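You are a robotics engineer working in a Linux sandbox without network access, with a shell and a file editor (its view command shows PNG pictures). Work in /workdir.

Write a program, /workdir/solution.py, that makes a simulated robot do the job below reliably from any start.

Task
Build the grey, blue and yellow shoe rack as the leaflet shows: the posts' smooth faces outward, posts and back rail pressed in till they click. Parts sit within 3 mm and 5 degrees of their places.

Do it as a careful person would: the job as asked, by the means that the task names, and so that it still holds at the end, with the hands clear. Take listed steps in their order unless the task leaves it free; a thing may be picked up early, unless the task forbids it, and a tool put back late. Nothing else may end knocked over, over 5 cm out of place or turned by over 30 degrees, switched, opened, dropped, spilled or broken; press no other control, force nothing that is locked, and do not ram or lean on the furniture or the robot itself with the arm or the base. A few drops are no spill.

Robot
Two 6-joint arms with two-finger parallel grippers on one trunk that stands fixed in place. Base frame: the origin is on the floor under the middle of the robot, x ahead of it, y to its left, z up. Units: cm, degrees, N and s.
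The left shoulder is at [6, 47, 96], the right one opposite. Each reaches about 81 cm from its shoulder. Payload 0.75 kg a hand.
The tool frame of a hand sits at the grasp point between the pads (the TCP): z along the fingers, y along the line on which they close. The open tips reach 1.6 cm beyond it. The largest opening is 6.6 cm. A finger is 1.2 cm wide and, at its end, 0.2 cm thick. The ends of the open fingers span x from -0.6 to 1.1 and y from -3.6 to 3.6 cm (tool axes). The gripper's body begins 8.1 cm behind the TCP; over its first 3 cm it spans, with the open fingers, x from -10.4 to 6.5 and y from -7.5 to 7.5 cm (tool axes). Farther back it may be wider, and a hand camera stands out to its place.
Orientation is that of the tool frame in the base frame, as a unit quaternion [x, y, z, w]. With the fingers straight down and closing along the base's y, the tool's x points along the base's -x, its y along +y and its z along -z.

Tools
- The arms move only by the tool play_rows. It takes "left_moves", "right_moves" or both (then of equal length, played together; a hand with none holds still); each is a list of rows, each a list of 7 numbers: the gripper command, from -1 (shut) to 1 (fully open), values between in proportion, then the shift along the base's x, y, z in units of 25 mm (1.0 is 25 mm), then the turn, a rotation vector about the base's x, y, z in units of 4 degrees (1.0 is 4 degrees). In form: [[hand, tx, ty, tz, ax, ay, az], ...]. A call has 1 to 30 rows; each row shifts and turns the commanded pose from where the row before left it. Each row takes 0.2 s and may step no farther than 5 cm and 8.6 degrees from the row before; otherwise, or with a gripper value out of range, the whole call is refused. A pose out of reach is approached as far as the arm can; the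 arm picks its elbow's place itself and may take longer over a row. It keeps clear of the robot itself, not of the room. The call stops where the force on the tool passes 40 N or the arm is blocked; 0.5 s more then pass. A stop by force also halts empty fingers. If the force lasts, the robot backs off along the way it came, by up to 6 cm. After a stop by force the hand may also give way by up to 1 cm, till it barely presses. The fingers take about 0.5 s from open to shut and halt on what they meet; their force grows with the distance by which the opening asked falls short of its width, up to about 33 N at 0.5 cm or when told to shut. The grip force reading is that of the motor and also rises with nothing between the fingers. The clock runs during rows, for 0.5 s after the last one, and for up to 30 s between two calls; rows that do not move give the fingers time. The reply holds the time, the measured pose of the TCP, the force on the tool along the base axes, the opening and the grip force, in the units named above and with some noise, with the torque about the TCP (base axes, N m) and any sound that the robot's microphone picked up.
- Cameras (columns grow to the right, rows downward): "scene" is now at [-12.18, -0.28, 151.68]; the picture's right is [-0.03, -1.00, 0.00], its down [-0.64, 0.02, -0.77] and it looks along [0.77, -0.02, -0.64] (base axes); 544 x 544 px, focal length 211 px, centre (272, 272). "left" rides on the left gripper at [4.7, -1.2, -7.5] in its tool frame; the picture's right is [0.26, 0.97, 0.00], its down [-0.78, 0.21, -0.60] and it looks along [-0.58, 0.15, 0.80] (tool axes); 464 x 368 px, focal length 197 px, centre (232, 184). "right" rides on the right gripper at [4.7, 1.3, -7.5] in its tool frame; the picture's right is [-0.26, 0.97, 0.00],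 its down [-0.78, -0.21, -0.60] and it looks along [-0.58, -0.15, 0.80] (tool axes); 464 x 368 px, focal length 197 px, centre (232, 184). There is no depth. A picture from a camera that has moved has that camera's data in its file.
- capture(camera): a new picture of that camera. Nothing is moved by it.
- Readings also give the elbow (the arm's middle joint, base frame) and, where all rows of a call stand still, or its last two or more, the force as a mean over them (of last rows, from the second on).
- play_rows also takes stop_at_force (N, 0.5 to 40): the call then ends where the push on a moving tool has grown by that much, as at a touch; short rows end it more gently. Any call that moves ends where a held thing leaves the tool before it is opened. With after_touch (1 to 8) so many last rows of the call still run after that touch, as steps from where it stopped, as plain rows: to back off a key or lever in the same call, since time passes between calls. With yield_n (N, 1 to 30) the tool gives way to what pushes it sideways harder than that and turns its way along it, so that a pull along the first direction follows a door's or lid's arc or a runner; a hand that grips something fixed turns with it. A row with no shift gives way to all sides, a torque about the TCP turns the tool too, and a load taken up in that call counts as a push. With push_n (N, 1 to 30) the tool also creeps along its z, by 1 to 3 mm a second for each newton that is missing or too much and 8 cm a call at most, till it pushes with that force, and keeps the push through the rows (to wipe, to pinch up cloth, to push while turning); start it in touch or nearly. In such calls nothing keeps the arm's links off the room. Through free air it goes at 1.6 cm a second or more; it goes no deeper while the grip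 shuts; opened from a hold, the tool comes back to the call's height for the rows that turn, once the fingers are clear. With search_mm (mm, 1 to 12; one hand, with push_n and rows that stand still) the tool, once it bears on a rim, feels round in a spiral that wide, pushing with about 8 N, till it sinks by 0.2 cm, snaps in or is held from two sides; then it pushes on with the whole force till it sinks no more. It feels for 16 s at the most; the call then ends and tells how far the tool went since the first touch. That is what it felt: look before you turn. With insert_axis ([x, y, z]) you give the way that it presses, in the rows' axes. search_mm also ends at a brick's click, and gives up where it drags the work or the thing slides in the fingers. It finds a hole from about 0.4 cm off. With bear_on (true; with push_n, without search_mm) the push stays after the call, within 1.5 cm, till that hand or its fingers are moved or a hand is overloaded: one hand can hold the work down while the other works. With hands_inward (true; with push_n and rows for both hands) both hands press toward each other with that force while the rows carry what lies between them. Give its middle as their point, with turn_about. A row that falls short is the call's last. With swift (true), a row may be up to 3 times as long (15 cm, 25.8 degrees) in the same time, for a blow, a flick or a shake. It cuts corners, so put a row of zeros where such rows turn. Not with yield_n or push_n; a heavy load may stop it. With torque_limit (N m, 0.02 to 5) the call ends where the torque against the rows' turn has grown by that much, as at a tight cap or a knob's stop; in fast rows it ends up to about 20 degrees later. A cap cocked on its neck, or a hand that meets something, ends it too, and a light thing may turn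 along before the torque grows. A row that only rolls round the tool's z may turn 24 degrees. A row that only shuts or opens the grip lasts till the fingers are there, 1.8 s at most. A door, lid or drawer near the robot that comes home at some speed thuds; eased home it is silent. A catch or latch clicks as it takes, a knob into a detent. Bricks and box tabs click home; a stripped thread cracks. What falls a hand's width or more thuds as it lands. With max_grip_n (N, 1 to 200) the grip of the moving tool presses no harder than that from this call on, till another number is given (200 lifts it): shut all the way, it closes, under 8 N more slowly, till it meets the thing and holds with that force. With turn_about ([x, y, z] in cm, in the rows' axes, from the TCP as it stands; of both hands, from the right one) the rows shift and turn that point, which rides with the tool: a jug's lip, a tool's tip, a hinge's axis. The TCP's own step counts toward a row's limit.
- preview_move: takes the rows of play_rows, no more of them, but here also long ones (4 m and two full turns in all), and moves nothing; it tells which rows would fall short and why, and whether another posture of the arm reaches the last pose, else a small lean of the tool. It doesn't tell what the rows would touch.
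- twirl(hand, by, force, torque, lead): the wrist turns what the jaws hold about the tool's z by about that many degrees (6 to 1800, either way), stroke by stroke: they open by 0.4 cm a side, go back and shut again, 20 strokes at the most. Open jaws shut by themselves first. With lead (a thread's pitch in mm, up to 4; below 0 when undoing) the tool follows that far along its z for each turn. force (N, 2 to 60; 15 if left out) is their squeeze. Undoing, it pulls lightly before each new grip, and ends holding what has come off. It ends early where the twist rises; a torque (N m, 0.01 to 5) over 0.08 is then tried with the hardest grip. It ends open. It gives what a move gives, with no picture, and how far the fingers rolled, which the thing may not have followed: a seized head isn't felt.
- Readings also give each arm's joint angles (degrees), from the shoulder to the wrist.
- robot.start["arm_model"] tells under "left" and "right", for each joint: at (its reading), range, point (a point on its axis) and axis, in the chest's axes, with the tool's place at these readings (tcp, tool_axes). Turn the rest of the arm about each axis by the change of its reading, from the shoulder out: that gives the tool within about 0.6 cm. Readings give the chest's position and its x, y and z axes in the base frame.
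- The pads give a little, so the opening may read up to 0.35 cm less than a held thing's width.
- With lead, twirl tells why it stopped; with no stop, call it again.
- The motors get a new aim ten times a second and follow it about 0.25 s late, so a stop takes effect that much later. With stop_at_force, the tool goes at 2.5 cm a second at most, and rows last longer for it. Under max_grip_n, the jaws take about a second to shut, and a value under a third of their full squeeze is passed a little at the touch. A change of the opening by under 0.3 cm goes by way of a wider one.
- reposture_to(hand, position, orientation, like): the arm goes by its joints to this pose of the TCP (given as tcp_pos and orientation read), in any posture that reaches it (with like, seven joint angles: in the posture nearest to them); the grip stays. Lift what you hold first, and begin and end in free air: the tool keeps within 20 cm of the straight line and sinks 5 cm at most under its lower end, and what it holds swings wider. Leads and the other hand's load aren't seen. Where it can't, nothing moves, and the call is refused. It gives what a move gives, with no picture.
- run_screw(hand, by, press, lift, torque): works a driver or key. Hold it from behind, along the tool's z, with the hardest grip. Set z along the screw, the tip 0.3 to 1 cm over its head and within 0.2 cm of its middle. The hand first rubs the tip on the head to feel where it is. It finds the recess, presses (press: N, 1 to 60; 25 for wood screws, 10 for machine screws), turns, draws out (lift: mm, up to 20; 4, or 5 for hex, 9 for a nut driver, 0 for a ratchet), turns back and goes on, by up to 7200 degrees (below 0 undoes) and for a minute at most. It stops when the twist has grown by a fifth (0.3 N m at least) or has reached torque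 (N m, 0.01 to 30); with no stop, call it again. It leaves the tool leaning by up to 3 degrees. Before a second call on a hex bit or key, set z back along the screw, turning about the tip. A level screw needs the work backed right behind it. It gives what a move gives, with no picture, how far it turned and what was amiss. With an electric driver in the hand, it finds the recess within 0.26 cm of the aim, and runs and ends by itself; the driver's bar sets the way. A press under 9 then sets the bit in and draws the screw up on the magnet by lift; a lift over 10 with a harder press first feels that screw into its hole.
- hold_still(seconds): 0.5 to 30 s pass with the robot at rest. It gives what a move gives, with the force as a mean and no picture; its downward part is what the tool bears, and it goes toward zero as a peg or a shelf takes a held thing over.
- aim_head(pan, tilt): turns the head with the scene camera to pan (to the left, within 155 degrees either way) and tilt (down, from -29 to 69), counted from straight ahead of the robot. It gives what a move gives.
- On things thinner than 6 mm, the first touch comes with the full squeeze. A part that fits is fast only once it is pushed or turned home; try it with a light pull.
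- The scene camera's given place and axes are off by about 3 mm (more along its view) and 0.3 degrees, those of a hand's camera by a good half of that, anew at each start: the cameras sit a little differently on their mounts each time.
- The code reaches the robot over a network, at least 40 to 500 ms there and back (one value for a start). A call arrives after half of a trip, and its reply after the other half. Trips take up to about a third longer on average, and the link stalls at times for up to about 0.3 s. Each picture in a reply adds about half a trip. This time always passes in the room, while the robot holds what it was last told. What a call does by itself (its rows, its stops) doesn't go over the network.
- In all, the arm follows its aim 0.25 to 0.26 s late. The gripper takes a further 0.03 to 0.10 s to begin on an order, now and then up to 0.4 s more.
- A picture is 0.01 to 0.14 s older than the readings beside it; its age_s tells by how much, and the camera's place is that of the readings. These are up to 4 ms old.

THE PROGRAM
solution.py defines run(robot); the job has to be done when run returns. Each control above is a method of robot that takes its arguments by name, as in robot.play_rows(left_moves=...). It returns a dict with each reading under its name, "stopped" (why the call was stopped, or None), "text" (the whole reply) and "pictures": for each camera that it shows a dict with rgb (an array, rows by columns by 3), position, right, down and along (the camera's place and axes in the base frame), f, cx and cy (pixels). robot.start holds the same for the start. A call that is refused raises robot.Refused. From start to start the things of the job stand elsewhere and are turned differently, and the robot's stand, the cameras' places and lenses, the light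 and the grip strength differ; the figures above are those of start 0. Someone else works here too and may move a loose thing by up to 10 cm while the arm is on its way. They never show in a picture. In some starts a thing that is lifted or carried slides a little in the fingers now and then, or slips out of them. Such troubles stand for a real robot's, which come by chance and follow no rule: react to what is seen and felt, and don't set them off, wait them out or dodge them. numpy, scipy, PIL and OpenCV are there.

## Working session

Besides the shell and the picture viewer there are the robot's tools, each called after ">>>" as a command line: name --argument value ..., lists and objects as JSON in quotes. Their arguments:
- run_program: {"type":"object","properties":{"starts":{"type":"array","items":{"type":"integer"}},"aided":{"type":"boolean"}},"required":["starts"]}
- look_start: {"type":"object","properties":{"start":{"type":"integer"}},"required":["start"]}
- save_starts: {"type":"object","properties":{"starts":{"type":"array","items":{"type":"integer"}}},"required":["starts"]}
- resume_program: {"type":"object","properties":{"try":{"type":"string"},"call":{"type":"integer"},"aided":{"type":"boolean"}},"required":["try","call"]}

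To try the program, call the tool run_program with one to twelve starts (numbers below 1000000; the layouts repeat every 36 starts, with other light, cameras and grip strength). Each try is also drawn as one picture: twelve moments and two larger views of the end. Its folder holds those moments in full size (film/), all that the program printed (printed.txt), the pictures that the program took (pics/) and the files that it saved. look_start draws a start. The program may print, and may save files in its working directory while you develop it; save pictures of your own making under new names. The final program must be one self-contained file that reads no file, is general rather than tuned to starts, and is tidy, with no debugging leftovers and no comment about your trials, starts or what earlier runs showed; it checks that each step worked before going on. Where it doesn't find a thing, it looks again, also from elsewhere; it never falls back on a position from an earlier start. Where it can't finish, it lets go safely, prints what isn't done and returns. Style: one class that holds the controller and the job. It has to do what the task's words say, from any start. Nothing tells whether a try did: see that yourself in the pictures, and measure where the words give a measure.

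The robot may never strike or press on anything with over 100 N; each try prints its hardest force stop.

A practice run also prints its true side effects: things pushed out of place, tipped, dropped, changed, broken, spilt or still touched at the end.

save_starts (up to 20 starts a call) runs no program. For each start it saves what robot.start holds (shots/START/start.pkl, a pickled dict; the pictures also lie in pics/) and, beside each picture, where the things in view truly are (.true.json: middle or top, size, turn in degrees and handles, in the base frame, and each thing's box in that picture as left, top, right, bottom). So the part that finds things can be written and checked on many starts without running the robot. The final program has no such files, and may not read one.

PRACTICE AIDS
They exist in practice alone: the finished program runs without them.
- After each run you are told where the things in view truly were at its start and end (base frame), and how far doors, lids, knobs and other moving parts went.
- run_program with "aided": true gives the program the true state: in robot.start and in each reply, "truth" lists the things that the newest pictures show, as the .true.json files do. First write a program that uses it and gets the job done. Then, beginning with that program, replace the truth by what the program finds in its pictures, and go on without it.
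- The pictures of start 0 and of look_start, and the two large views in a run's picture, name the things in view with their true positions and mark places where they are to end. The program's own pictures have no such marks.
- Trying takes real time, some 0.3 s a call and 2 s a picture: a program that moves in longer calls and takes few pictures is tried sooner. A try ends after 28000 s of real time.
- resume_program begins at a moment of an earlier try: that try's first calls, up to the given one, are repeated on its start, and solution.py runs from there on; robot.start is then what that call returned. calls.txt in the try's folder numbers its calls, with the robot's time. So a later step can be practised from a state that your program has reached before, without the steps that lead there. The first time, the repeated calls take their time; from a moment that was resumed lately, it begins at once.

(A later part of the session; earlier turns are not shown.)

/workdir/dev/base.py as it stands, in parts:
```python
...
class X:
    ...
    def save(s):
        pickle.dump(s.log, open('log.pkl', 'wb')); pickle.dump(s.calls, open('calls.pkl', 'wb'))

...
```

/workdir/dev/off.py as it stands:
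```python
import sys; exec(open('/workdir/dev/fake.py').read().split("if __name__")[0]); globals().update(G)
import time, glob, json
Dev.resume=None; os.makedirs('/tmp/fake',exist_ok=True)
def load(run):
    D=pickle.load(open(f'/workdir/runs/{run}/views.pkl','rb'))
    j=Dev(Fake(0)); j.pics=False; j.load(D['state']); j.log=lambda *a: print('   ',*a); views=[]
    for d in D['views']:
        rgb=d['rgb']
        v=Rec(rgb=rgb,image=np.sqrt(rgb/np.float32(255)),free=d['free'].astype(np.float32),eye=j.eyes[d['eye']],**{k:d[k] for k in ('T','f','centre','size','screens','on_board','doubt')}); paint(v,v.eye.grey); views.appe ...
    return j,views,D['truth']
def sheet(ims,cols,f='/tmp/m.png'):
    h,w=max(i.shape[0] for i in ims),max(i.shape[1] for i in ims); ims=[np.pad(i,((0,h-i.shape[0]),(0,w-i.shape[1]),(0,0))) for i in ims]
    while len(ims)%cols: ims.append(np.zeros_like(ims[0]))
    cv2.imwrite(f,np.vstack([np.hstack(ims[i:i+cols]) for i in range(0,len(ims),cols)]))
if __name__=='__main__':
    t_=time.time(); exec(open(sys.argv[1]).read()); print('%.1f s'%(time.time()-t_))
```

```bash
cd /workdir && cat src/j_find.py src/k_base.py
```

```text
    # ------------------------------------------------------------ finding loose parts

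    def top_shelf(self):
        return max((thing for thing in self.rack() if thing.kind == 'shelf'), key=lambda shelf: self.pose(shelf)[2, 3])

    def evidence(self, view, colour):
        """Per pixel, how much speaks for (to 1) or against (to -1) an unknown part of that colour."""
        kit = np.maximum.reduce([view.colours[name] for name in ('grey', 'blue', 'yellow')])
        value = 1.3 * view.colours[colour] + 0.7 * kit - 1
        (alike, unlike), shelf = np.zeros((2, *value.shape), np.uint8), self.top_shelf()
        for thing in self.things.values():
            if thing.known:
                (alike if thing.colour == colour else unlike)[silhouette(view, thing.shape, self.pose(thing)) > 0] = 1
        value[cv2.dilate(alike, np.ones((5, 5))) > 0] = 0
        # Against its own colour, on the table or on a shelf, a part shows only by its shading.
        shade = cv2.GaussianBlur(view.image[..., 1], (0, 0), 1) + 0.02
        odd = lambda level: 1.6 * cv2.dilate(ramp(np.abs(shade / level - 1), 0.04, 0.09), np.ones((3, 3))) * view.colours[colour] - 0.6
        if colour == 'grey':
            level = cv2.medianBlur((240 * cv2.dilate(shade, np.ones((9, 9)))).astype(np.uint8), 41) / np.float32(240)
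            bare = (cv2.dilate(alike, np.ones((5, 5))) == 0) & (cv2.erode(unlike, np.ones((3, 3))) == 0)
            value[bare] = np.minimum(value, odd(np.maximum(level - 0.04, shade)))[bare]
            value = np.minimum(value, 1 - cv2.dilate(view.colours['blue'], np.ones((5, 5))))
        if colour == shelf.colour:
            top = silhouette(view, mesh([block(-11.6, 11.6, -11.8, 11.8, -0.1, 0)]), self.pose(shelf))
            for thing in self.things.values():
                if thing.known and thing.colour == colour and thing is not shelf:
                    top &= 1 - cv2.dilate(silhouette(view, thing.shape, self.pose(thing)), np.ones((5, 5)))
            top = cv2.erode(top, np.ones((3, 3))) * view.free > 0
            if top.any():
                value[top] = odd(np.median(shade[top]))[top]
        return cv2.dilate(value, np.ones((2, 2) if view.eye.parent is None else (3, 3))) * view.free

    def unexplained(self, views, thing, shunned):
        """Lines above the table along which something of a thing's colour lies that isn't known, the surest first."""
        self.renew(views)
        height = max(17, int(self.pose(self.top_shelf())[2, 3] - TABLE) + 6)
        grid = np.mgrid[-27:42, -84:48, 0:height].transpose(1, 2, 3, 0)
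        points, volume = apply(self.board.T, grid.reshape(-1, 3)), np.full(grid.shape[:3], -0.5)
        values = []
        for view in views:
            X = apply(inv(view.T), points)
            uv = pixels(view, X).reshape(len(grid), -1, 2)
            values.append((lookup(self.evidence(view, thing.colour), uv) * inside(view, uv, 1)).reshape(-1) * (X[:, 2] > 5))
        some = np.flatnonzero((sum(np.maximum(value, 0) for value in values) > 0.8) & (points[:, 0] > 22))
        if len(some):
            some = some[clearance(points[some, None], 0, joined([self.keep_out(), *shunned, *self.solids(SIDES).values()]), 1) > -0.4]
        some = some[np.argsort(-sum(value[some] for value in values))[:4000]]
        if not len(some):
            return []
        values = np.array([value[some] * in_sight(view, points[some]) for view, value in zip(views, values)])
        volume.flat[some] = np.maximum((values + np.minimum(values, 0)).sum(0) / (np.abs(values).sum(0) + 1), -0.5)
        volume, lines = gaussian_filter(volume, 0.5), []
        for slopes in ((0, 12), (30, 50), (72, 85)):
            middle, way, score = best_line(volume, KINDS[thing.kind].length, slopes, self.rng)
            across = unit(np.cross(way, np.cross(EZ + 0.01 * EX, way)))
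            lines.append((score, self.board.T @ frame(grid[0, 0, 0] + middle, np.column_stack([across, np.cross(way, across), way]))))
        lines.sort(key=lambda line: -line[0])
        self.log('lines', *['%.2f' % line[0] for line in lines])
        return [spine for score, spine in lines if score > max(0.25, 0.7 * lines[0][0])]

    def clearest(self, views, thing, T, count):
        """The views that show most of a thing at a pose."""
        points = apply(T, thing.shape.V[::7])
        merits = [in_sight(view, points, [thing.name]).mean() ** 2 / max(norm(view.T[:3, 3] - points.mean(0)), 22) for view in views]
        return [views[k] for k in np.argsort(merits)[::-1][:count]]

    def turned_fits(self, views, thing, spines, flips=(0, 180)):
        """Fits of a long part that lies along the z axis of a spine: either end first, and rolled every way. Best first."""
        back, fits = inv(KINDS[thing.kind].spine), []
        views = self.clearest(views, thing, spines[0] @ back, 4)
        along = lambda T, cov: np.kron(np.eye(2), T[:3, :3]) @ cov @ np.kron(np.eye(2), T[:3, :3].T)
        for spine in spines:
            poses = [spine @ frame(rotation=rot((flip, 0, 0)) @ rot((0, 0, roll))) @ back for flip in flips for roll in range(0, 360, 45)]
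            fits += [self.fit(views[:3], thing, T, along(spine, spread((1.0, 0.7, 1.0), (5, 6, 14)))) for T in poses]
        for count, size in ((8, 0.5), (6, 0.25)):
            fits = sorted(fits, key=lambda fit: -fit.support)[:count]
            fits = [self.fit(views, thing, fit.T, along(fit.T @ inv(back), spread(size, (7 * size, 7 * size, 20 * size)))) for fit in fits]
        for fit in fits:
            ribs, weight = sum(ribs_agree(s.view, thing, s.T) for s in fit.sights) if thing.kind != 'rail' else (0, 0)
            ribs /= max(weight, 0.3)
            fit.merit = fit.support + 0.12 * np.sign(ribs) * ramp(abs(ribs), 0.008, 0.025) - 0.5 * (1 - ramp(fit.painted, 0.1, 0.5))
        distinct = []
        for fit in sorted(fits, key=lambda fit: -fit.merit):
            if all(norm(gap(fit.T, better.T)[1]) > 25 for better in distinct):
                distinct.append(fit)
        return distinct

    def view_near(self, spot, near):
        """A picture of a spot by an empty hand, the nearer one if it can."""
        for hand in sorted(SIDES, key=lambda hand: norm(shoulder(hand) - spot)):
            if not self.arms[hand].held:
                try:
                    if abs(spot[1] - self.arms[other(hand)].T[1, 3]) < 30:
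                        self.park(other(hand))
                    return [self.view_of(hand, spot, near)]
                except Trouble:
                    continue
        return []

    def find_shelf(self, shelf, views):
        """Find a loose shelf: near where it was, in its holder, or flat on the posts or the table."""
        last = self.pose(shelf)
        views += self.view_near(self.centre(shelf), 34) + self.view_near(self.centre(shelf), 34)
        poses = [last, self.board.T @ HOLDERS[shelf.name], frame((0, 0, POST + THICK + 1)) @ self.pose(self.top_shelf())]
        with suppress(Trouble):
            middle = biggest_patch(views[0], shelf.colour, TABLE + 4, (20, -80), (85, 80))
            poses += [upright(*middle, yaw) @ frame(rotation=rot((flip, 0, 0))) for yaw in range(0, 360, 30) for flip in (0, 180)]
        self.renew(views)
        for size in (2.5, 1, 0.4):
            fits = sorted((self.fit(views, shelf, T, spread(size, 4 * size)) for T in poses), key=lambda fit: -fit.support)
            poses = [fit.T for fit in fits[:4]]
        if fits[0].support < 0.55:
            raise Trouble(f'the {shelf.name} is not to be found')
        self.rest(shelf, fits[0].T, spread(0.3, 1.5))

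    def find(self, thing, views):
        """Find a loose post or rail by its colour, and fit it to close pictures. Adds the pictures to the views."""
        last, shunned, tried = self.centre(thing), [], []
        grid = [apply(self.board.T, (x, y, 2)) for x in (-12, 4, 20) for y in (-54, -34, -16, 4, 26)]
        spots = [last, last] + sorted(grid, key=lambda spot: norm(spot - last))
        while spots and len(tried) < 10:
            spines = self.unexplained(views, thing, shunned) if len(views) > 1 else []
            if not spines:
                self.log('nothing', thing.name)
                views += self.view_near(spots.pop(0), 26)
                continue
            spot = spines[0][:3, 3]
            before = sum(norm(spot - earlier) < 5 for earlier in tried)
            tried.append(spot)
            views += self.view_near(spot, 20) + self.view_near(spot, 20)
            spines = [spine for spine in self.unexplained(views, thing, shunned) if norm(spine[:3, 3] - spot) < 9]
            if not spines:
                self.log('vanished', thing.name, spot)
                continue
            best, *rivals = self.turned_fits(views, thing, spines)
            self.log('found', thing.name, apply(inv(self.board.T), spot), *['%.2f/%.2f/%.1f' % (f.support, f.merit, f.painted) for f in [best, *rivals[:2]]])
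            if min(best.support, best.merit) > 0.66 - 0.04 * before and all(best.merit - fit.merit > 0.07 - 0.035 * before for fit in rivals):
                self.rest(thing, best.T, spread(0.25, 2.5))
                return
            if before >= 2:
                shunned.append(boxes((-3, 3, -3, 3, -8, 8), spines[0]))
        raise Trouble(f'the {thing.name} is not to be found')

    # ------------------------------------------------------------ placing the grey shelf

    def base_course(self):
        """Poses by way of which the grey shelf gets to where both arms can build on it; none if it is there already."""
        now, on_board = self.pose(self.base), self.board.T
        home = on_board @ upright(-4, np.clip(-on_board[1, 3], -3, 3), THICK, 90)
        turn, course = gap(now, home)[1], [now]
        if norm(turn) > 11:
            # Only midway between the holders do its corners pass them.
            pivot = apply(on_board, (-4 - np.clip(on_board[0, 3] - 49, 0, 4), 0.3, THICK))
            centred = frame(pivot, now[:3, :3])
            course += [centred] * int(np.any(np.abs(pivot - now[:3, 3]) > (2.5, 1.3, 1)))
            course += [moved(centred, turn=turn * k) for k in np.linspace(0, 1, int(norm(turn) / 15) + 2)[1:]]
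        return course[1:] + [home] * int(norm(gap(course[-1], home)[0]) > 2)

    def in_the_way(self):
        """The loose parts that the grey shelf would meet on its course, or that the rack would later make hard to get at."""
        poses = [self.pose(self.base), *self.base_course()]
        slabs = [carried(between(A, B, k), self.base.solid) for A, B in zip(poses, poses[1:]) for k in (0, 0.3, 0.7, 1)]
        found = []
        for thing in self.loose_parts():
            if norm(gap(inv(self.board.T) @ self.pose(thing), HOLDERS[thing.name])[0]) > 1.5:
                spheres = beads(carried(self.pose(thing), thing.solid))
                room = lambda solid: clearance(spheres[None, :, :3], spheres[:, 3], solid, 6)[0]
                if self.holder(thing) or slabs and room(joined(slabs)) < 1.2 or thing.colour != 'grey' and room(carried(poses[-1], self.base.solid)) < 5:
                    found.append(thing)
        return sorted(found, key=lambda thing: not self.holder(thing))

    def set_aside(self, thing):
        """Lay a loose part down on the bare table beyond the board's right end, where it is easy to take again."""
        count, spine, spheres = 1500, KINDS[thing.kind].spine[:3, :3], beads(thing.solid, 0.55)
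        faces = spin(2, 180 * self.rng.integers(2, size=count) + (90 if thing.kind == 'rail' else 0))
        resting = spin(2, self.rng.uniform(0, 360, count)) @ rot((0, 90, 0)) @ faces
        # It may be let go a little askew, and settles by itself.
        askew = self.rng.normal(size=(count, 2))
        spots = apply(self.board.T, self.rng.uniform((-8, -74, 0), (16, -52, 0), (count, 3)))
        resting, poses = (frame(spots, R @ spine.T) @ frame(-thing.middle) for R in (resting, resting @ spin(2, 20 * askew[:, 0]) @ spin(0, 8 * askew[:, 1])))
        for T in (resting, poses):
            T[:, 2, 3] += TABLE - apply(T, thing.shape.V)[..., 2].min(1)
        others = joined(self.solids([thing.name, *SIDES]).values())
        free = np.flatnonzero(clearance(apply(poses, spheres[:, :3]), spheres[:, 3], others, 5) > 4.5)
        hand = self.fetch(thing, [[frame(1.5 * EZ) @ T] for T in resting[free[:16]]])
        tools, riders = poses[free] @ inv(thing.T), self.riders(hand)
        rise = TABLE - (apply(tools, riders[:, :3])[..., 2] - riders[:, 3]).min(1)
        tools[:, 2, 3] += np.clip(rise, 0, 1.5)
        cost = self.tool_costs(hand, thing, [frame(0.5 * EZ), frame(4 * EZ)], tools, np.full(len(free), grips_of(thing.kind).width[thing.grip]))
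        cost += norm(askew[free]) + rise
        cost = {k: cost[k] + self.pick_costs(hand, thing, 0, resting[free[k]])[0].min() for k in np.argsort(cost)[:20]}
        k = min(cost, key=cost.get)
        if not np.isfinite(cost[k]):
            raise Trouble(f'there is no spot for the {thing.name}')
        self.travel(hand, frame(4 * EZ) @ tools[k])
        self.slide(hand, frame(0.3 * EZ) @ tools[k], 0.5, stop_at_force=10)
        self.rest(thing, resting[free[k]], spread(0.5, 6))
        self.let_go(hand)
        self.confirm(hand, thing)

    def fingertips(self, hand, count=400, lean=45):
        """Random ways to hold the shut hand, tips down, with the lowest point at the origin; and the hand's spheres in each."""
        R = Rotation.from_rotvec(self.rng.uniform(-lean, lean, (count, 3)) * (1, 1, 0), degrees=True).as_matrix() @ np.diag([-1.0, 1, -1])
        R, spheres = R @ spin(2, self.rng.uniform(0, 360, count)), hand_spheres(hand, 0.0)
        points, radii = apply(frame(rotation=R), spheres[:, :3]), spheres[:, 3]
        lowest = (points[..., 2] - radii).argmin(1)
        tips = points[np.arange(count), lowest] - np.outer(radii[lowest], EZ)
        points = points - tips[:, None]
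        keep = (points[..., 2] - radii)[:, spheres[:, 2] < -3].min(1) > 1.8
        return frame(-tips, R)[keep], points[keep], radii

    def drag(self, thing, points, shifts, force=4):
        """Press the shut fingertips on one of some points on top of a resting thing, and draw it along by the first shift that can be made."""
        T = self.pose(thing)
        for count, lean, give, shift in [(*effort, shift) for effort in ((400, 45, 0), (4000, 70, 0.5)) for shift in shifts]:
            way, choices = [frame(step) @ T for step in (3 * EZ, 0.4 * EZ, shift + 0.4 * EZ, shift + 3 * EZ)], []
            for hand in (hand for hand in SIDES if not self.arms[hand].held):
                tools = (frame(np.array(points)[:, None]) @ self.fingertips(hand, count, lean)[0]).reshape(-1, 4, 4)
                cost = self.tool_costs(hand, thing, way, inv(T) @ tools, np.full(len(tools), -OPENING), give) + 3 * (1 + tools[:, 2, 2])
                cost += 0.15 * norm(np.cross(backed(tools, -1.6)[:, :3, 3] - self.centre(thing), unit(shift)))
                choices.append((cost.min(), hand, inv(T) @ tools[cost.argmin()]))
            cost, hand, tool = min(choices, key=lambda choice: choice[0])
            if np.isfinite(cost):
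                break
        else:
            raise Trouble(f'the {thing.name} lies where no hand can move it')
        self.log('drag', hand, thing.name, shift, (T @ tool)[:3, 2])
        self.park(other(hand))
        self.set_grip(hand, 0)
        self.travel(hand, frame(3 * EZ) @ T @ tool)
        self.confirm(hand, thing)
        self.slide(hand, frame(0.3 * EZ) @ self.pose(thing) @ tool, 0.7, stop_at_force=12)
        self.push(hand, self.arms[hand].T, force, 1)
        start = self.arms[hand].T
        self.push(hand, moved(start, shift), force, 0.6)
        self.rest(thing, moved(self.pose(thing), gap(start, self.arms[hand].T)[0] * (0.85, 0.85, 0)), spread(0.03, 0.03))
        self.lift(hand, 6)
        self.unsettle(thing, 3)
        self.confirm(hand, thing)
        self.log('dragged', *gap(T, self.pose(thing)))

    def coax(self, thing):
        """Drag a part that can't be gripped where it lies toward where it can."""
        T, spheres = self.pose(thing), beads(thing.solid, 0.38)
        points, solid = apply(T, spheres[:, :3]), self.obstacles([thing.name, *SIDES])
        room = lambda shift: clearance((points + shift + 0.4 * EZ)[None], spheres[:, 3], solid)[0]
        shifts = [length * rot((0, 0, angle)) @ EX for length in (4, 8, 12) for angle in range(0, 360, 30)]
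        shifts = [shift for shift in shifts if all(room(k * shift) > min(room(0), 0.2) - 0.15 for k in (0.2, 0.4, 0.7, 1))]
        costs = [min(self.pick_costs(hand, thing, 1, frame(shift) @ T)[0].min() for hand in SIDES) + norm(shift) / 6 for shift in shifts]
        tops = [points[np.argmax(points[:, 2] - 3 * norm((points - spot)[:, :2]))] + 0.38 * EZ
                for spot in apply(T @ KINDS[thing.kind].spine, np.outer((-5, -2.5, 0, 2.5, 5), EZ))]
        self.drag(thing, tops, [shifts[k] for k in np.argsort(costs) if np.isfinite(costs[k])])

    def bearings(self, poses, edge, offsets):
        """For each hand, tool poses by which the shut fingertips come to bear on opposite edges of the grey shelf, go with it
        through the poses and leave it; None if the arms can't."""
        options = {}
        for hand, k, along in zip(SIDES, (edge, edge + 2), offsets):
            side, (tools, points, radii) = upright(0, 0, 0, 90 * k), self.fingertips(hand)
            above = np.maximum(points[..., 2] + 0.55 - THICK, 0)
            out = np.where(above < radii, np.sqrt(np.abs(radii ** 2 - above ** 2)) - points[..., 0], -np.inf).max(1)
            tools = side @ frame(np.outer((DEEP if k % 2 else WIDE) + out - 0.45, EX) + (0, along, 0.55 - THICK)) @ tools
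            beside = lambda pose, rise: pose @ frame(1.5 * side[:3, 0] + rise * EZ)
            way = [beside(poses[0], 4), beside(poses[0], 0), *poses, beside(poses[-1], 0), beside(poses[-1], 4)]
            cost = self.tool_costs(hand, self.base, way, tools, np.full(len(tools), -OPENING)) + 3 * (1 + tools[:, 2, 2])
            options[hand] = [np.array(way) @ tools[i] for i in np.argsort(cost)[:8] if np.isfinite(cost[i])]
            if not options[hand]:
                return None
        for i, k in sorted(np.ndindex(len(options['left']), len(options['right'])), key=sum):
            left, right = options['left'][i], options['right'][k]
            if all(room_for('left', joints_for('left', A[None]), hand_spheres('left', 0.0), whole_arm('right', B, 0.0))[0] > 2 for A, B in zip(left, right)):
                return {'left': left, 'right': right}
        return None

    def turn_base(self, ends):
        """Turn the grey shelf between the fingertips of both hands, to the first of the poses that they can get it to."""
        now = self.pose(self.base)
        for end in ends:
            shift, turn = gap(now, end)
            poses = [moved(now, shift * min(3 * k, 1), turn * k) for k in np.linspace(0, 1, 7)]
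            offsets = np.sign(turn[2]) * np.array([(6.5, 6.5), (3.5, 3.5), (9, 9), (0, 9), (9, 0)])
            ways = next(filter(None, (self.bearings(poses, edge, pair) for pair in offsets for edge in range(4))), None)
            if ways:
                break
        else:
            raise Trouble('the grey shelf cannot be taken between the hands')
        self.log('shove', shift, turn[2], {hand: (way[2][:3, 3], way[2][:3, 2]) for hand, way in ways.items()})
        self.park('right')
        for hand, way in ways.items():
            self.set_grip(hand, 0)
            self.travel(hand, way[0])
        for hand in ways:
            self.confirm(hand, self.base)
        if norm(gap(now, self.pose(self.base))[0]) > 1.5:
            return
        ways = {hand: self.pose(self.base) @ inv(now) @ way for hand, way in ways.items()}
        for hand, way in ways.items():
            self.settle(hand, way[0], tries=1)
            self.slide(hand, way[1], 1, stop_at_force=12)
            self.settle(hand, way[1], 0.2, 1)
        counts, rows = [3] + [int(norm(turn) / 18) + 1] * 6 + [2, 3], {}
        for hand, way in ways.items():
            path = [between(A, B, (k + 1) / count) for A, B, count in zip(way[1:], way[2:], counts) for k in range(count)]
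            rows[hand] = self.rows_along(hand, joints_for(hand, np.array(path)))
        longest = max(map(len, rows.values()))
        stopped = self.play({hand: some + some[-1:] * (longest - len(some)) for hand, some in rows.items()})
        self.rest(self.base, between(now, end, 0.5 if stopped else 1), spread((1.2, 1.2, 0.03), (0.03, 0.03, 15 if stopped else 6)))
        self.confirm('scene', self.base)
        self.unsettle(self.base, 1)
        self.confirm('left', self.base)
        self.log('shoved', *gap(end, self.pose(self.base)), stopped)

    def place_base(self):
        """Clear the way for the grey shelf, and slide and turn it to where the rack can be built."""
        for thing in self.in_the_way():
            if self.holder(thing) or self.can_pick(thing, 3, self.pose(thing)):
                self.set_aside(thing)
        for _ in range(14):
            now, course = self.pose(self.base), self.base_course()
            if not course:
                self.base.fitted = True
                return
            shift, turn = gap(now, course[0])
            if norm(turn) < 1 or len(course) == 1 and norm(shift) > 2:
                self.drag(self.base, [now[:3, 3] + k * unit(shift) * (1, 1, 0) for k in (0, 4)], [k * shift * (1, 1, 0) for k in (1, 0.5)])
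            else:
                self.turn_base([pose for pose in course[4::-1] if norm(gap(course[0], pose)[0]) < 0.1])
        raise Trouble('the grey shelf does not get to its place')

    # ------------------------------------------------------------ the job as a whole

    def inspect(self, part):
        """Find out how a part sits in the fingers: it may have slid, swung between the pads, or rolled."""
        arm, grips = part.parent, grips_of(part.kind)
        part.known, part.width = True, arm.width
        views = [self.view_of(other(arm.name), self.centre(part), 23) for _ in range(3)] + [self.anchor(self.snap(arm.name))]
        poses = [moved(self.pose(part), turn=swing * arm.T[:3, 1], about=arm.T[:3, 3]) for swing in range(-60, 61, 15)]
        if part.kind == 'shelf':
            best = max((self.fit(views, part, T, spread(1.5, 6)) for T in poses), key=lambda fit: fit.support)
        else:
            best = self.turned_fits(views, part, [T @ KINDS[part.kind].spine for T in [self.pose(part), *poses]], (0,))[0]
        self.log('inspect', best.support, *gap(self.pose(part), best.T))
        if best.support > 0.5:
            self.put(part, arm, inv(arm.T) @ best.T, spread(0.3, 2))
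            off = part.T @ grips.T
            part.grip = np.argmin(norm(off[:, :3, 3]) + 3 * (1 - off[:, 2, 2]) + 9 * (1 - off[:, 1, 1]) + np.abs(grips.width - arm.width))

    def recover(self):
        """After a mishap get the hands clear, and find again whatever was lost."""
        for hand, arm in self.arms.items():
            if room_for(hand, arm.q[None], self.riders(hand), self.obstacles([hand, arm.held and arm.held.name]))[0] < 1.5:
                if arm.held:
                    self.lift(hand, 3)
                else:
                    self.let_go(hand)
        for hand, arm in self.arms.items():
            if not arm.held:
                self.park(hand)
        self.unsettle(self.base, 1)
        self.unsettle(self.board, 1)
        if not self.base.known:
            self.find_base(self.snap('scene'))
        for thing in self.things.values():
            if not thing.known and self.holder(thing):
                self.inspect(thing)
            elif not thing.known:
                self.unseen = TABLE + 12
                try:
                    (self.find_shelf if thing.kind == 'shelf' else self.find)(thing, [self.anchor(self.snap('scene'))])
                finally:
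                    self.unseen = TABLE

    def persist(self, step, done, recover=True):
        """Take a step till it is done, recovering from what goes wrong on the way."""
        mishaps, shaken = 0, False
        while shaken or not done():
            try:
                if shaken:
                    self.recover()
                    shaken = False
                else:
                    step()
            except (Trouble, self.robot.Refused) as trouble:
                self.log('TROUBLE', trouble)
                mishaps, shaken = mishaps + 1, recover
                if mishaps >= 10:
                    raise Trouble(str(trouble)) from trouble

    def build(self):
        """Build the rack in the leaflet's order."""
        self.persist(self.place_base, lambda: self.base.fitted)
        below = self.base
        for colour, above in (('grey', 'blue shelf'), ('blue', 'yellow shelf')):
            for kind, site in (('corner post', corner_site), ('side post', side_site)):
                posts = [self.things[f'{colour} {kind} {k}'] for k in (1, 2)]
                self.persist(lambda: self.mount(posts, [site(1), site(-1)], below), lambda: all(post.fitted for post in posts))
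            shelf = self.things[above]
            self.persist(lambda: self.lay_shelf(shelf, below), lambda: shelf.fitted)
            below = shelf
        rail = self.things['yellow rail']
        self.persist(lambda: self.mount([rail], [frame((0, DEEP, 0))], below), lambda: rail.fitted)

    def review(self):
        """Look at the finished rack from both sides. Gives the parts that aren't seen to be in their places."""
        parts = self.rack()
        points, seen = np.array([self.centre(part) for part in parts]), set()
        for hand in SIDES:
            self.park(hand)
        for near, hand in product((34, 48), SIDES):
            self.travel(hand, self.viewpoint(hand, points, [], near, 0.7 * unit(points.mean(0) - self.arms[hand].T[:3, 3]), steep=0.25))
            seen |= {s.body for s, *_ in self.look(hand, *parts) if s.count >= 15 and s.support >= 0.5}
        return [part.name for part in parts if part not in seen]

    def stand_clear(self):
        """Put down whatever is still held, and take the hands away."""
        for hand, arm in self.arms.items():
            for step in (lambda: arm.held and arm.held.kind != 'shelf' and self.set_aside(arm.held),
                         lambda: arm.held and self.lower(hand), lambda: self.park(hand)):
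                with suppress(Trouble, self.robot.Refused):
                    step()

    def lower(self, hand):
        """Lower what a hand holds onto whatever is below it, and let go."""
        arm = self.arms[hand]
        part, spheres, solid = arm.held, self.riders(hand), self.obstacles([hand, arm.held.name])
        drops = np.arange(0, 60, 0.5)
        room = room_for(hand, joints_for(hand, frame(np.outer(-drops, EZ)) @ arm.T), spheres, solid)
        self.slide(hand, moved(arm.T, -drops[np.argmax(room < 0.1)] * EZ), stop_at_force=10)
        self.attach(part, self.board)
        self.let_go(hand)

    def work(self):
        """Do the job, or as much of it as can be done."""
        try:
            self.persist(self.survey, lambda: self.unseen == TABLE, recover=False)
            self.build()
        except Trouble as trouble:
            left = [thing.name for thing in self.things.values() if not thing.fitted and thing is not self.board]
            print(f'Not finished, since {trouble}. Not in place: {", ".join(left)}.')
            self.stand_clear()
            return
        with suppress(Trouble, self.robot.Refused):
            unsure = self.review()
            print(f'The rack is built, but these are not seen in place: {", ".join(unsure)}.' if unsure else 'The rack is built.')
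```

```bash
cd /workdir && cat dev/plan.py && ls runs | tr '\n' ' ' | cut -c1-3000; ls shots/29 shots/29/pics
```

```text
exec(open('/workdir/dev/off.py').read().split("if __name__=='__main__':\n    t_")[0])
def show(j,th,plan):
    g=grips_of(th.kind); return '%.1f '%plan.cost+' > '.join('%s(%.0f,%.0f,%.0f|%s w%.0f)'%(h[0],*g.T[i][:3,3],' '.join('%.1f'%v for v in g.T[i][:3,2]),g.width[i]) for h,i in [(x.hand,x.grip) for x in plan.steps])
def state(run,n=None):
    j=Dev(Fake(0)); j.pics=False; j.log=lambda *a: 0
    if n is None: j.load(pickle.load(open(f'/workdir/runs/{run}/views.pkl','rb'))['state'])
    else: S=pickle.load(open(f'/workdir/runs/{run}/log.pkl','rb'))['states']; j.load(S[n] if n in S else S[-n-1][2])
    return j
def holders(bx,by):
    j=state('026_start5'); j.board.T=upright(bx,by,74.9)
    for n,T in HOLDERS.items(): j.things[n].T=T
    return j
def goals_for(th,T): return [T,T@leant(KINDS[th.kind].entries[0],.5)] if th.kind!='shelf' else [T,frame(3*EZ)@T]
def sim(j,tag,verbose=False,dx=-4,dy=3,yaw=90):
    W=j.board.T; j.base.T=upright(dx,np.clip(-W[1,3],-dy,dy),1.7,yaw); S=j.pose(j.base); out=[]
    def do(names,sites):
        names=list(names); sites=list(sites)
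        while names:
            best=None
            for nm in names:
                for i,T in enumerate(sites):
                    try: p=j.plan_grips(j.things[nm],goals_for(j.things[nm],T))
                    except Trouble: continue
                    if best is None or p.cost<best[0].cost: best=p,nm,i
            if best is None:
                nm,i=names[0],0; th=j.things[nm]; pick=min(j.pick_costs(h,th,3)[0].min() for h in SIDES); put=min(j.tool_costs(h,th,goals_for(th,sites[0]),grips_of(th.kind).T,grips_of(th.kind).width).min() for h in SIDES)
                out.append(' -%s%s'%('p' if pick>99 else '-','g' if put>99 else '-')); verbose and print(' ',nm,'none')
            else: p,nm,i=best; out.append('%4.1f'%p.cost); verbose and print(' ',nm,(inv(W)@sites[i])[:2,3].round(),show(j,j.things[nm],p))
            j.things[nm].T=inv(W)@sites.pop(i); names.remove(nm)
    for c,nx in (('grey','blue'),('blue','yellow')):
        do([f'{c} corner post {i}' for i in (1,2)],[S@corner_site(s) for s in (1,-1)])
        do([f'{c} side post {i}' for i in (1,2)],[S@side_site(s) for s in (1,-1)])
        S=S@frame((0,0,14.83)); do([nx+' shelf'],[S]); out.append('|')
    do(['yellow rail'],[S@frame((0,DEEP,0))])
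    print(tag,W[:2,3].round(0),' '.join(out),flush=True)
if __name__=='__main__':
    t_=time.time(); exec(sys.argv[1]); print('%.1f s'%(time.time()-t_))
003_start3 004_start5 005_start5 006_start3 007_start3 008_start3 009_start3 010_start3 010_start5 011_start34 012_start34 013_start0 013_start1 013_start10 013_start11 013_start2 013_start3 013_start34 013_start4 013_start5 013_start7 013_start8 013_start9 014_start3 014_start34 014_start5 015_start3 015_start5 016_start3 017_start3 017_start5 018_start13 018_start20 018_start23 018_start3 018_start30 018_start33 018_start34 018_start5 019_start20 019_start23 019_start3 019_start30 020_start3 020_start39 021_start39 022_start39 023_start3 023_start33 024_start0 024_start1 024_start10 024_start11 024_start12 024_start19 024_start20 024_start21 024_start5 024_start7 024_start8 024_start9 025_start0 025_start10 025_start11 025_start19 025_start21 025_start22 025_start25 025_start26 025_start29 025_start32 025_start4 025_start8 026_start0 026_start11 026_start19 026_start21 026_start22 026_start25 026_start26 026_start29 026_start32 026_start5 027_start11 028_start17 028_start20 028_start3 028_start33 029_start17 029_start20 029_start3 029_start33 030_start0 030_start1 030_start11 030_start12 030_start14 030_start19 030_start2 030_start21 030_start4 030_start5 030_start7 030_start9 031_start12 032_start12 033_start12 034_start1 035_start12 
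shots/29:
pics
start.pkl

shots/29/pics:
000_left.json
000_left.png
000_left.true.json
000_right.json
000_right.png
000_right.true.json
000_scene.json
000_scene.png
000_scene.true.json
```

```bash
cd /workdir && cat src/i_survey.py && cat dev/tail.py
```

```text
    # ------------------------------------------------------------ the first look round

    def fit(self, views, thing, T, cov):
        """Fit a thing to several pictures at once, near a pose. Gives the pose, and how well it explains them."""
        pivot = apply(T, thing.middle)
        sights = [Rec(view=view, body=thing, T=T, expected=T, pivot=pivot) for view in views]
        levers = [lever(frame(view.T[:3, 3]), np.zeros(3), pivot) for view in views]
        own = [H @ view.doubt @ H.T + spread(0.08, 0.15) for H, view in zip(levers, views)]
        cov = np.kron(np.ones((len(views), len(views))), cov) + block_diag(*own)
        search(sights, cov, self.rng)
        refine(sights, cov)
        counts = np.array([s.count for s in sights])
        total = max(counts.sum(), 20)
        return Rec(T=sights[counts.argmax()].T, support=counts @ [s.support for s in sights] / total, sights=sights,
                   painted=sum(s.painted for s in sights) / total, holes=sum(s.holes for s in sights))

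    def anchor(self, view):
        """Tie the newest picture to the board, so that it can be used later on."""
        self.cast_screens(view)
        view.on_board, view.doubt = inv(self.board.T) @ view.T, self.doubt(view.eye, self.board, view.T[:3, 3])
        return view

    def renew(self, views):
        """Bring earlier pictures in line with what is known now."""
        for view in views:
            view.T = self.board.T @ view.on_board
            view.screens.update(self.solids(SIDES))

    def learn_grey(self, view, T):
        """Take the camera's idea of grey from the top of the grey shelf at pose T."""
        points = apply(T, [(x, y, 0) for x in range(-7, 8) for y in range(-7, 8)])
        points = points[in_sight(view, points, ['grey shelf'])]
        if len(points) > 40:
            view.eye.grey = np.median(lookup(view.rgb, pixels(view, apply(inv(view.T), points))), 0).astype(np.float32)
            view.eye.taught = True
            paint(view, view.eye.grey)

    def find_board(self, view):
        """The board is found by the two shelves that stand at its ends."""
        blue, yellow = (biggest_patch(view, colour, TABLE + 14, (20, -80), (85, 80)) for colour in ('blue', 'yellow'))
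        yaw = np.degrees(np.arctan2(yellow[0] - blue[0], blue[1] - yellow[1]))
        middle = upright(*(blue + yellow)[:2] / 2, TABLE + 0.9, yaw) @ frame((4, 0, 0))
        self.put(self.board, None, middle, spread((2.5, 2.5, 0.05), (0.05, 0.05, 3)))
        standing = [self.board, self.things['blue shelf'], self.things['yellow shelf']]
        if min(s.support for s in self.sight(view, standing)) < 0.55:
            raise Trouble('the board is not to be seen')
        for thing in standing:
            thing.known = True

    def find_base(self, view):
        """Find the grey shelf, or the rack by its top shelf, on the board in a picture of the head."""
        shelf, centre, bare = self.top_shelf(), self.board.T[:2, 3], not self.base.fitted
        last, on_base = self.pose(shelf), inv(self.pose(self.base)) @ self.pose(shelf)
        middle = biggest_patch(self.anchor(view), shelf.colour, self.board.T[2, 3] + THICK + on_base[2, 3], centre - (19, 22), centre + (19, 22))
        if bare:
            self.learn_grey(view, frame(middle))
        view.screens = {name: solid for name, solid in view.screens.items() if self.things.get(name) not in self.rack()}
        poses = [upright(*middle, yaw) for yaw in (range(0, 180, 15) if bare else yaw_of(last) + np.arange(-30, 31, 15))]
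        cov = spread((1.5, 1.5, 0.03), (0.03, 0.03, 7))
        best = max((self.fit([view], shelf, T, cov) for T in poses + [last] * (not bare)), key=lambda fit: fit.support)
        self.log('base', '%.2f' % best.support)
        if best.support < (0.55 if bare else 0.45):
            raise Trouble(f'the {shelf.name} is not to be seen')
        self.rest(self.base, best.T @ inv(on_base), spread((0.4, 0.4, 0.05), (0.05, 0.05, 1.5)))
        if bare:
            self.orient_base([view])

    def orient_base(self, views):
        """Tell the grey shelf's back from its other sides by the holes."""
        self.renew(views)
        T, cov = self.pose(self.base), spread((0.3, 0.3, 0.05), (0.05, 0.05, 1))
        fits = [self.fit(views, self.base, T @ upright(0, 0, 0, yaw), cov) for yaw in (0, 90, 180, 270)]
        self.log('orient', *['%.2f/%.2f' % (fit.support, fit.holes[0] / max(fit.holes[1], 1)) for fit in fits])
        best = max(fits, key=lambda fit: fit.support + fit.holes[0] / max(fit.holes[1], 1))
        if best is not fits[0]:
            self.rest(self.base, best.T, cov)

    def view_of(self, hand, spot, near=26.0, steep=0.8):
        """A hand's picture of the table round a spot, from a new side, with the camera's pose fixed by known things."""
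        points = spot + np.array([(x, y, 0) for x in (-10, 0, 10) for y in (-10, 0, 10)]) * (near / 26) ** 2
        before = unit(spot - self.pose(self.eyes[hand])[:3, 3])
        self.travel(hand, self.viewpoint(hand, points, ['grey shelf', 'board'], near, 0.7 * before, steep=steep))
        view = self.snap(hand)
        if not view.eye.taught:
            self.learn_grey(view, self.pose(self.base))
        self.sight(view, self.landmarks(view, []) + [self.board])
        return self.anchor(view)

    def overview(self):
        """Move the arms out of the head's view and find the board and the grey shelf."""
        for hand, arm in self.arms.items():
            self.slide(hand, moved(arm.T, max(111 - arm.T[2, 3], 1) * EZ), 3)
        for hand in SIDES:
            self.park(hand)
        for pan, tilt in ((0, 50), (12, 42), (-12, 58)):
            self.take_in(self.robot.aim_head(pan=pan, tilt=tilt))
            try:
                view = self.snap('scene')
                self.find_board(view)
                self.find_base(view)
                return view
            except Trouble as trouble:
                last = trouble
        raise last

    def survey(self):
        """Find every part: in its holder, or wherever it lies."""
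        views = [self.overview()]
        self.unseen = TABLE + 17
        spots = {'left': ((-4, 4), (-4, 22), (-4, -10)), 'right': ((-4, -4), (-6, -26), (-6, -26), (18, -25), (0, -54))}
        for hand in SIDES:
            views += [self.view_of(hand, apply(self.board.T, (x, y, 2))) for x, y in spots[hand]]
            self.park(hand)
        self.orient_base(views)
        missing = lambda: [thing for thing in self.things.values() if not thing.known]
        for thing in missing() + missing():
            if not thing.known:
                self.renew(views)
                T = self.pose(thing)
                fit = self.fit(self.clearest(views, thing, T, 4), thing, T, spread(0.15, 1))
                thing.known = fit.support > 0.55
                self.log('holder', thing.name, '%.2f' % fit.support)
        for thing in sorted(missing(), key=lambda thing: thing.colour == 'grey'):
            self.find(thing, views)
        self.unseen = TABLE
        return views


# ================================================================ development aids
import pickle, time, os, traceback
np.set_printoptions(precision=2, suppress=True, linewidth=170)
cv2.setNumThreads(1)
import sys, types
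sys.modules['recmod'] = types.ModuleType('recmod'); sys.modules['recmod'].Rec = Rec; Rec.__module__ = 'recmod'
CENTRE = {'corner post': (-2.0, 0, 6.49), 'rail': (0, -1.85, 1.53), 'side post': (-0.38, 0, 6.49), 'shelf': (0, 0, -0.85)}
DOWN = np.diag([-1., 1, -1])


class Recorder:
    cap = 950
    def __init__(s, robot):
        s.robot, s.start, s.calls, s.Refused = robot, robot.start, [], robot.Refused
        s.truth = {}; s.alltruth = []; s.note(robot.start)
    def note(s, r):
        if r.get('truth'):
            s.truth = r['truth']
            for t in s.truth:
                if 'centre' in t and not any(t['name'] == u['name'] and norm(np.subtract(t['centre'], u['centre'])) < .3 for u in s.alltruth): s.alltruth.append(t)
    def __getattr__(s, name):
        def call(**k):
            if len(s.calls) >= s.cap: raise KeyError('too many calls')
            r = getattr(s.robot, name)(**k); s.note(r)
            s.calls.append((name, k, {a: ({c: {x: y for x, y in p.items() if x != 'rgb'} for c, p in b.items()} if a == 'pictures' else b) for a, b in r.items()}))
            return r
        return call


def extra(reply):
    return ' | '.join(l for l in reply['text'].split('\n') if not l.startswith(('left_', 'right_', 'chest', 'head pan', 'time_s', 'left joints', 'right joints')))


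def draw(v, items, sc=1, gam=0.8):
    im = (255 * (v.rgb[:, :, ::-1] / 255.) ** gam).astype(np.uint8)
    im[v.free < 0.5] //= 2
    im = cv2.resize(im, None, fx=sc, fy=sc, interpolation=cv2.INTER_CUBIC)
    for body, T, col in items:
        s = outline(v, body, T, 3 / sc); X, uv, n, _ = placed(v, T, s, np.zeros(3))
        p = np.round((uv[s.kind != 1] + 0.5) * sc - 0.5).astype(int); im[p[:, 1], p[:, 0]] = col
    return im


class Dev(ShoeRackJob):
    pics = deep = True
    def __init__(s, robot):
        s.seen = []; s.t0 = time.process_time(); s.view_items = None
        s.states = {}; s.n0 = 0
        if s.resume:
            s.robot, s.rng = Recorder(robot), np.random.default_rng(1); s.n0 = s.resume[1]
            st = pickle.load(open('/workdir/runs/%s/log.pkl' % s.resume[0], 'rb'))['states']; s.load(st[s.n0] if s.n0 in st else st[-s.n0 - 1][2]); s.reply = robot.start
        else: super().__init__(Recorder(robot))
    resume = None
    def state(s):
        keep = {k: v for k, v in vars(s).items() if k not in ('robot', 'rng', 'seen', 't0', 'view_items', 'states', 'n0', 'reply', 'log')}
        heavy = [(n, {k: vars(n).pop(k) for k in ('shape', 'solid', 'picture') if k in vars(n)}) for n in s.nodes]
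        out = pickle.dumps(keep)
        for n, h in heavy: vars(n).update(h)
        return out
    def load(s, state):
        vars(s).update(pickle.loads(state))
        for t in s.things.values():
            t.shape, t.solid = KINDS[t.kind].shape, KINDS[t.kind].solid
            vars(t).setdefault('blame', 0.0); vars(t).setdefault('misses', 0)
    def mark(s, *a):
        s.states[s.n()] = s.state(); s.log('MARK', *a)
    def n(s): return len(s.robot.calls) + s.n0
    def sight(s, view, things, *a, **k):
        out = super().sight(view, things, *a, **k)
        arm = view.eye.parent
        s.seen.append(dict(n=s.n(), cam=view.eye.name.split()[0], T=view.T, post=s.pose(view.eye), mount=view.eye.mount, grey=view.eye.grey,
                           arms={h: (a.q, a.side, a.width, a.held and a.held.name) for h, a in s.arms.items()},
                           sights=[dict(name=x.body.name, T=x.T, expected=x.expected, pivot=x.pivot, info=x.info, pull=x.pull, support=x.support, count=x.count, holes=x.holes) for x in out]))
        if s.pics:
            items = [(x.body, x.T, (0, 0, 255) if x.support >= .55 else (255, 0, 255)) for x in out]
            s.view_items = items + (s.view_items[1] if s.view_items and s.view_items[0] is view else []); im = draw(view, s.view_items); s.view_items = (view, s.view_items)
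            os.makedirs('dbg', exist_ok=True); cv2.imwrite('dbg/%03d.jpg' % s.n(), im, [cv2.IMWRITE_JPEG_QUALITY, 92])
        return out
    def log(s, *a):
        with open('notes.txt', 'a') as f: print('[%d]' % s.n(), *a, file=f)
    def look(s, camera, *things):
        if s.deep: s.states[-s.n() - 1] = (camera, [t.name for t in things], s.state())
        out = super().look(camera, *things)
        s.log('look', camera, *['%s n%d s%.2f %sd%s' % (x.body.name, x.count, x.support, ''.join('(%d %.2f) ' % (y.count, y.support) for y in ys), twist_to(x.expected, x.T, x.pivot).round(1).tolist()) for x, *ys in out])
        s.monitor()
        return out
    def monitor(s):
        tr = [t for t in s.robot.truth if 'centre' in t]; b = [t for t in tr if t['name'] == 'rack parts board']
        if not b: return
        off = np.r_[s.board.T[:2, 3] - b[0]['centre'][:2], s.board.T[2, 3] - 74.9]; last = vars(Dev).get('last') or {}; Dev.last = last
        mine = [(th, apply(s.pose(th), CENTRE[th.kind]) - off) for th in s.things.values() if th.kind != 'board']
        for t in tr:
            nm = t['name'].replace('back ', '').replace('rack ', ''); c = [(norm(c - t['centre']), th, c) for th, c in mine if th.name.startswith(nm)]
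            if not c: continue
            e, th, c = min(c, key=lambda x: x[0])
            if abs(e - last.get(th.name, 0)) > 1.2: last[th.name] = e; s.log('TRUTH', th.name, 'known' if th.known else 'lost', s.holder(th), 'off', (t['centre'] - c).round(1), 'tilt', t.get('tilt'))
    def verdict(s):
        tr = {}
        for name, k, r in s.robot.calls[-12:]:
            for t in r.get('truth') or []:
                if 'centre' in t: tr[t['name'], tuple(np.round(np.array(t['centre']) / 4))] = t
        g = [t for t in tr.values() if t['name'] == 'grey rack shelf']
        if not g: return
        B = upright(*g[0]['centre'], g[0]['yaw']) @ frame((0, 0, THICK / 2)); out = {}
        for th in s.things.values():
            if th.fitted and th is not s.base:
                z = {'grey': 0, 'blue': 1, 'yellow': 2}[th.colour] * (POST + THICK)
                site = frame() if th.kind == 'shelf' else min([corner_site(1), corner_site(-1), side_site(1), side_site(-1), frame((0, DEEP, 0))], key=lambda T: norm(T[:3, 3] - th.T[:3, 3]))
                c = apply(B @ frame((0, 0, z)) @ site, CENTRE[th.kind]); ts = [t for t in tr.values() if th.name.startswith(t['name'].replace('back ', '').replace('rack ', '')) and norm(c - t['centre']) < 5]
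                out[th.name] = '%.2f/%.2f/%s' % (norm((c - ts[-1]['centre'])[:2]), (ts[-1]['centre'] - c)[2], ts[-1].get('tilt')) if ts else '?'
        s.log('VERDICT', *out.values())
    def play(s, moves, **o):
        try: return super().play(moves, **o)
        finally:
            if extra(s.reply) or s.reply['stopped']: s.log('play', *moves, o, extra(s.reply)[:220])
    def take(s, thing, step):
        g = grips_of(thing.kind); T = s.pose(thing) @ step.tool
        s.log('take', step.hand, thing.name, g.T[step.grip][:3, 3].round(1), g.T[step.grip][:3, 2].round(1), g.width[step.grip], 'at', T[:3, 3].round(), T[:3, 2].round(1))
        try: super().take(thing, step)
        finally: s.log('  width', s.arms[step.hand].width)
    def mount(s, parts, *a): s.mark('mount', parts[0].name); s.dump(True); super().mount(parts, *a)
    def lay_shelf(s, shelf, *a): s.mark('lay', shelf.name); super().lay_shelf(shelf, *a)
    def place_base(s): s.mark('base'); super().place_base()
    def set_aside(s, t): s.mark('aside', t.name); super().set_aside(t)
    def press_in(s, part, *a): s.mark('press', part.name); super().press_in(part, *a)
    def travel(s, hand, T, *a):
        try: super().travel(hand, T, *a)
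        except Trouble as e:
            if 'no way' in str(e):
                arm = s.arms[hand]; sol = s.solids([hand, arm.held and arm.held.name]); sol['keep'] = s.keep_out(); sol['table'] = boxes([(25, 120, -110, 110, 0, s.unseen)]); sol['body'] = boxes([(-40, 22, -62, 62, 0, 84), (-40, -4, -18, 18, 84, 165)])
                for q in (arm.q, joints_for(hand, T)):
                    r = {n: room_for(hand, q[None], s.riders(hand), so)[0] for n, so in sol.items()}; s.log('   noway', links(hand, q).T[:3, 3].round(), q.round(), {n: round(float(v), 1) for n, v in r.items() if v < 2.5})
            raise
    def survey(s): super().survey(); s.errors()
    def recover(s): s.mark('recover'); super().recover()
    def snap(s, camera):
        v = super().snap(camera)
        if s.pics: os.makedirs('dbg', exist_ok=True); cv2.imwrite('dbg/%03d.png' % s.n(), v.rgb[:, :, ::-1].astype(np.uint8))
        return v
    def dump(s, quiet=False):
        pickle.dump(dict(calls=s.robot.calls, seen=s.seen, states=s.states, n0=s.n0, things={n: s.pose(t) for n, t in s.things.items()}), open('log.pkl', 'wb'))
        quiet or print('cpu %.0f s, %d calls, time %.0f' % (time.process_time() - s.t0, s.n(), s.reply['time_s']))
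    def errors(s):
        tr = s.robot.alltruth; b = [t for t in tr if t['name'] == 'rack parts board']
        if not b: return
        off = np.r_[s.board.T[:2, 3] - b[0]['centre'][:2], s.board.T[2, 3] - 74.9]
        for th in s.things.values():
            if th.kind in ('corner post', 'rail') and th.known and norm(th.T[:3, 3] - HOLDERS[th.name][:3, 3]) > .5:
                c = apply(s.pose(th), {'corner post': (-2.0, 0, 6.49), 'rail': (0, -1.85, 1.53)}[th.kind]) - off
                t = min([t for t in tr if t['name'].replace('back ', '') in th.name], key=lambda t: norm(c - t['centre']))
                s.log('ERR', th.name, '%.1f tilt %.0f/%d yaw %.0f/%d' % (norm(c - t['centre']), tilt_of(s.pose(th)), t['tilt'], yaw_of(s.pose(th)), t['yaw']))
    def keep(s, views, name='views.pkl'):
        out = [dict(rgb=v.rgb.astype(np.uint8), free=v.free > .5, eye=v.eye.name.split()[0], **{k: getattr(v, k) for k in ('T', 'f', 'centre', 'size', 'screens', 'on_board', 'doubt')}) for v in views]
        pickle.dump(dict(views=out, state=s.state(), truth=s.robot.alltruth), open(name, 'wb'))


def run(robot):
    job = Exp(robot)
    try:
        job.go()
    except Exception:
        job.log(traceback.format_exc()[-1500:]); print(traceback.format_exc().split('\n')[-2])
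    job.dump()
```

```bash
cd /workdir && python3 - <<'E'
from PIL import Image
im=Image.open('shots/29/pics/000_scene.png').convert('RGB').crop((170,200,430,400)).resize((1040,800),Image.LANCZOS); im.save('/tmp/m.png')
E
python3 dev/plan.py "
j=state('026_start29')
print(j.board.T[:3,3],yaw_of(j.board.T))
for t in j.loose_parts()+[j.base]:
    T=inv(j.board.T)@j.pose(t)
    if t is j.base or norm(T[:3,3]-HOLDERS[t.name][:3,3])>.5: print(t.name,apply(T,t.middle),'z',T[:3,2],'x',T[:3,0],[p.name for p in j.lying_on(t)] if t is not j.base else '',[j.can_pick(t,d,j.pose(t)) for d in range(4)])
"; ls runs/026_start29 runs/026_start29/dbg | head -50
```

```text
[48.22 -1.39 74.89] -2.3218086785365384
grey corner post 2 [-13.31 -34.82   1.24] z [ 1.   -0.01  0.01] x [ 0.01  0.54 -0.84] ['blue corner post 2'] [True, True, True, True]
blue corner post 2 [ -9.03 -36.36   2.26] z [-0.99 -0.11  0.01] x [ 0.06 -0.61 -0.79] [] [False, False, False, False]
grey shelf [1.51 3.45 0.83] z [0. 0. 1.] x [-0.23  0.97 -0.  ]  [False, False, False, False]
12.2 s
runs/026_start29:
calls.txt
dbg
film
film.png
log.pkl
notes.txt
pics
printed.txt
solution.py
views.pkl

runs/026_start29/dbg:
006.jpg
006.png
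008.jpg
008.png
010.jpg
010.png
012.jpg
012.png
015.jpg
015.png
017.jpg
017.png
019.jpg
019.png
021.jpg
021.png
023.jpg
023.png
027.jpg
027.png
029.jpg
029.png
031.jpg
031.png
033.jpg
033.png
```

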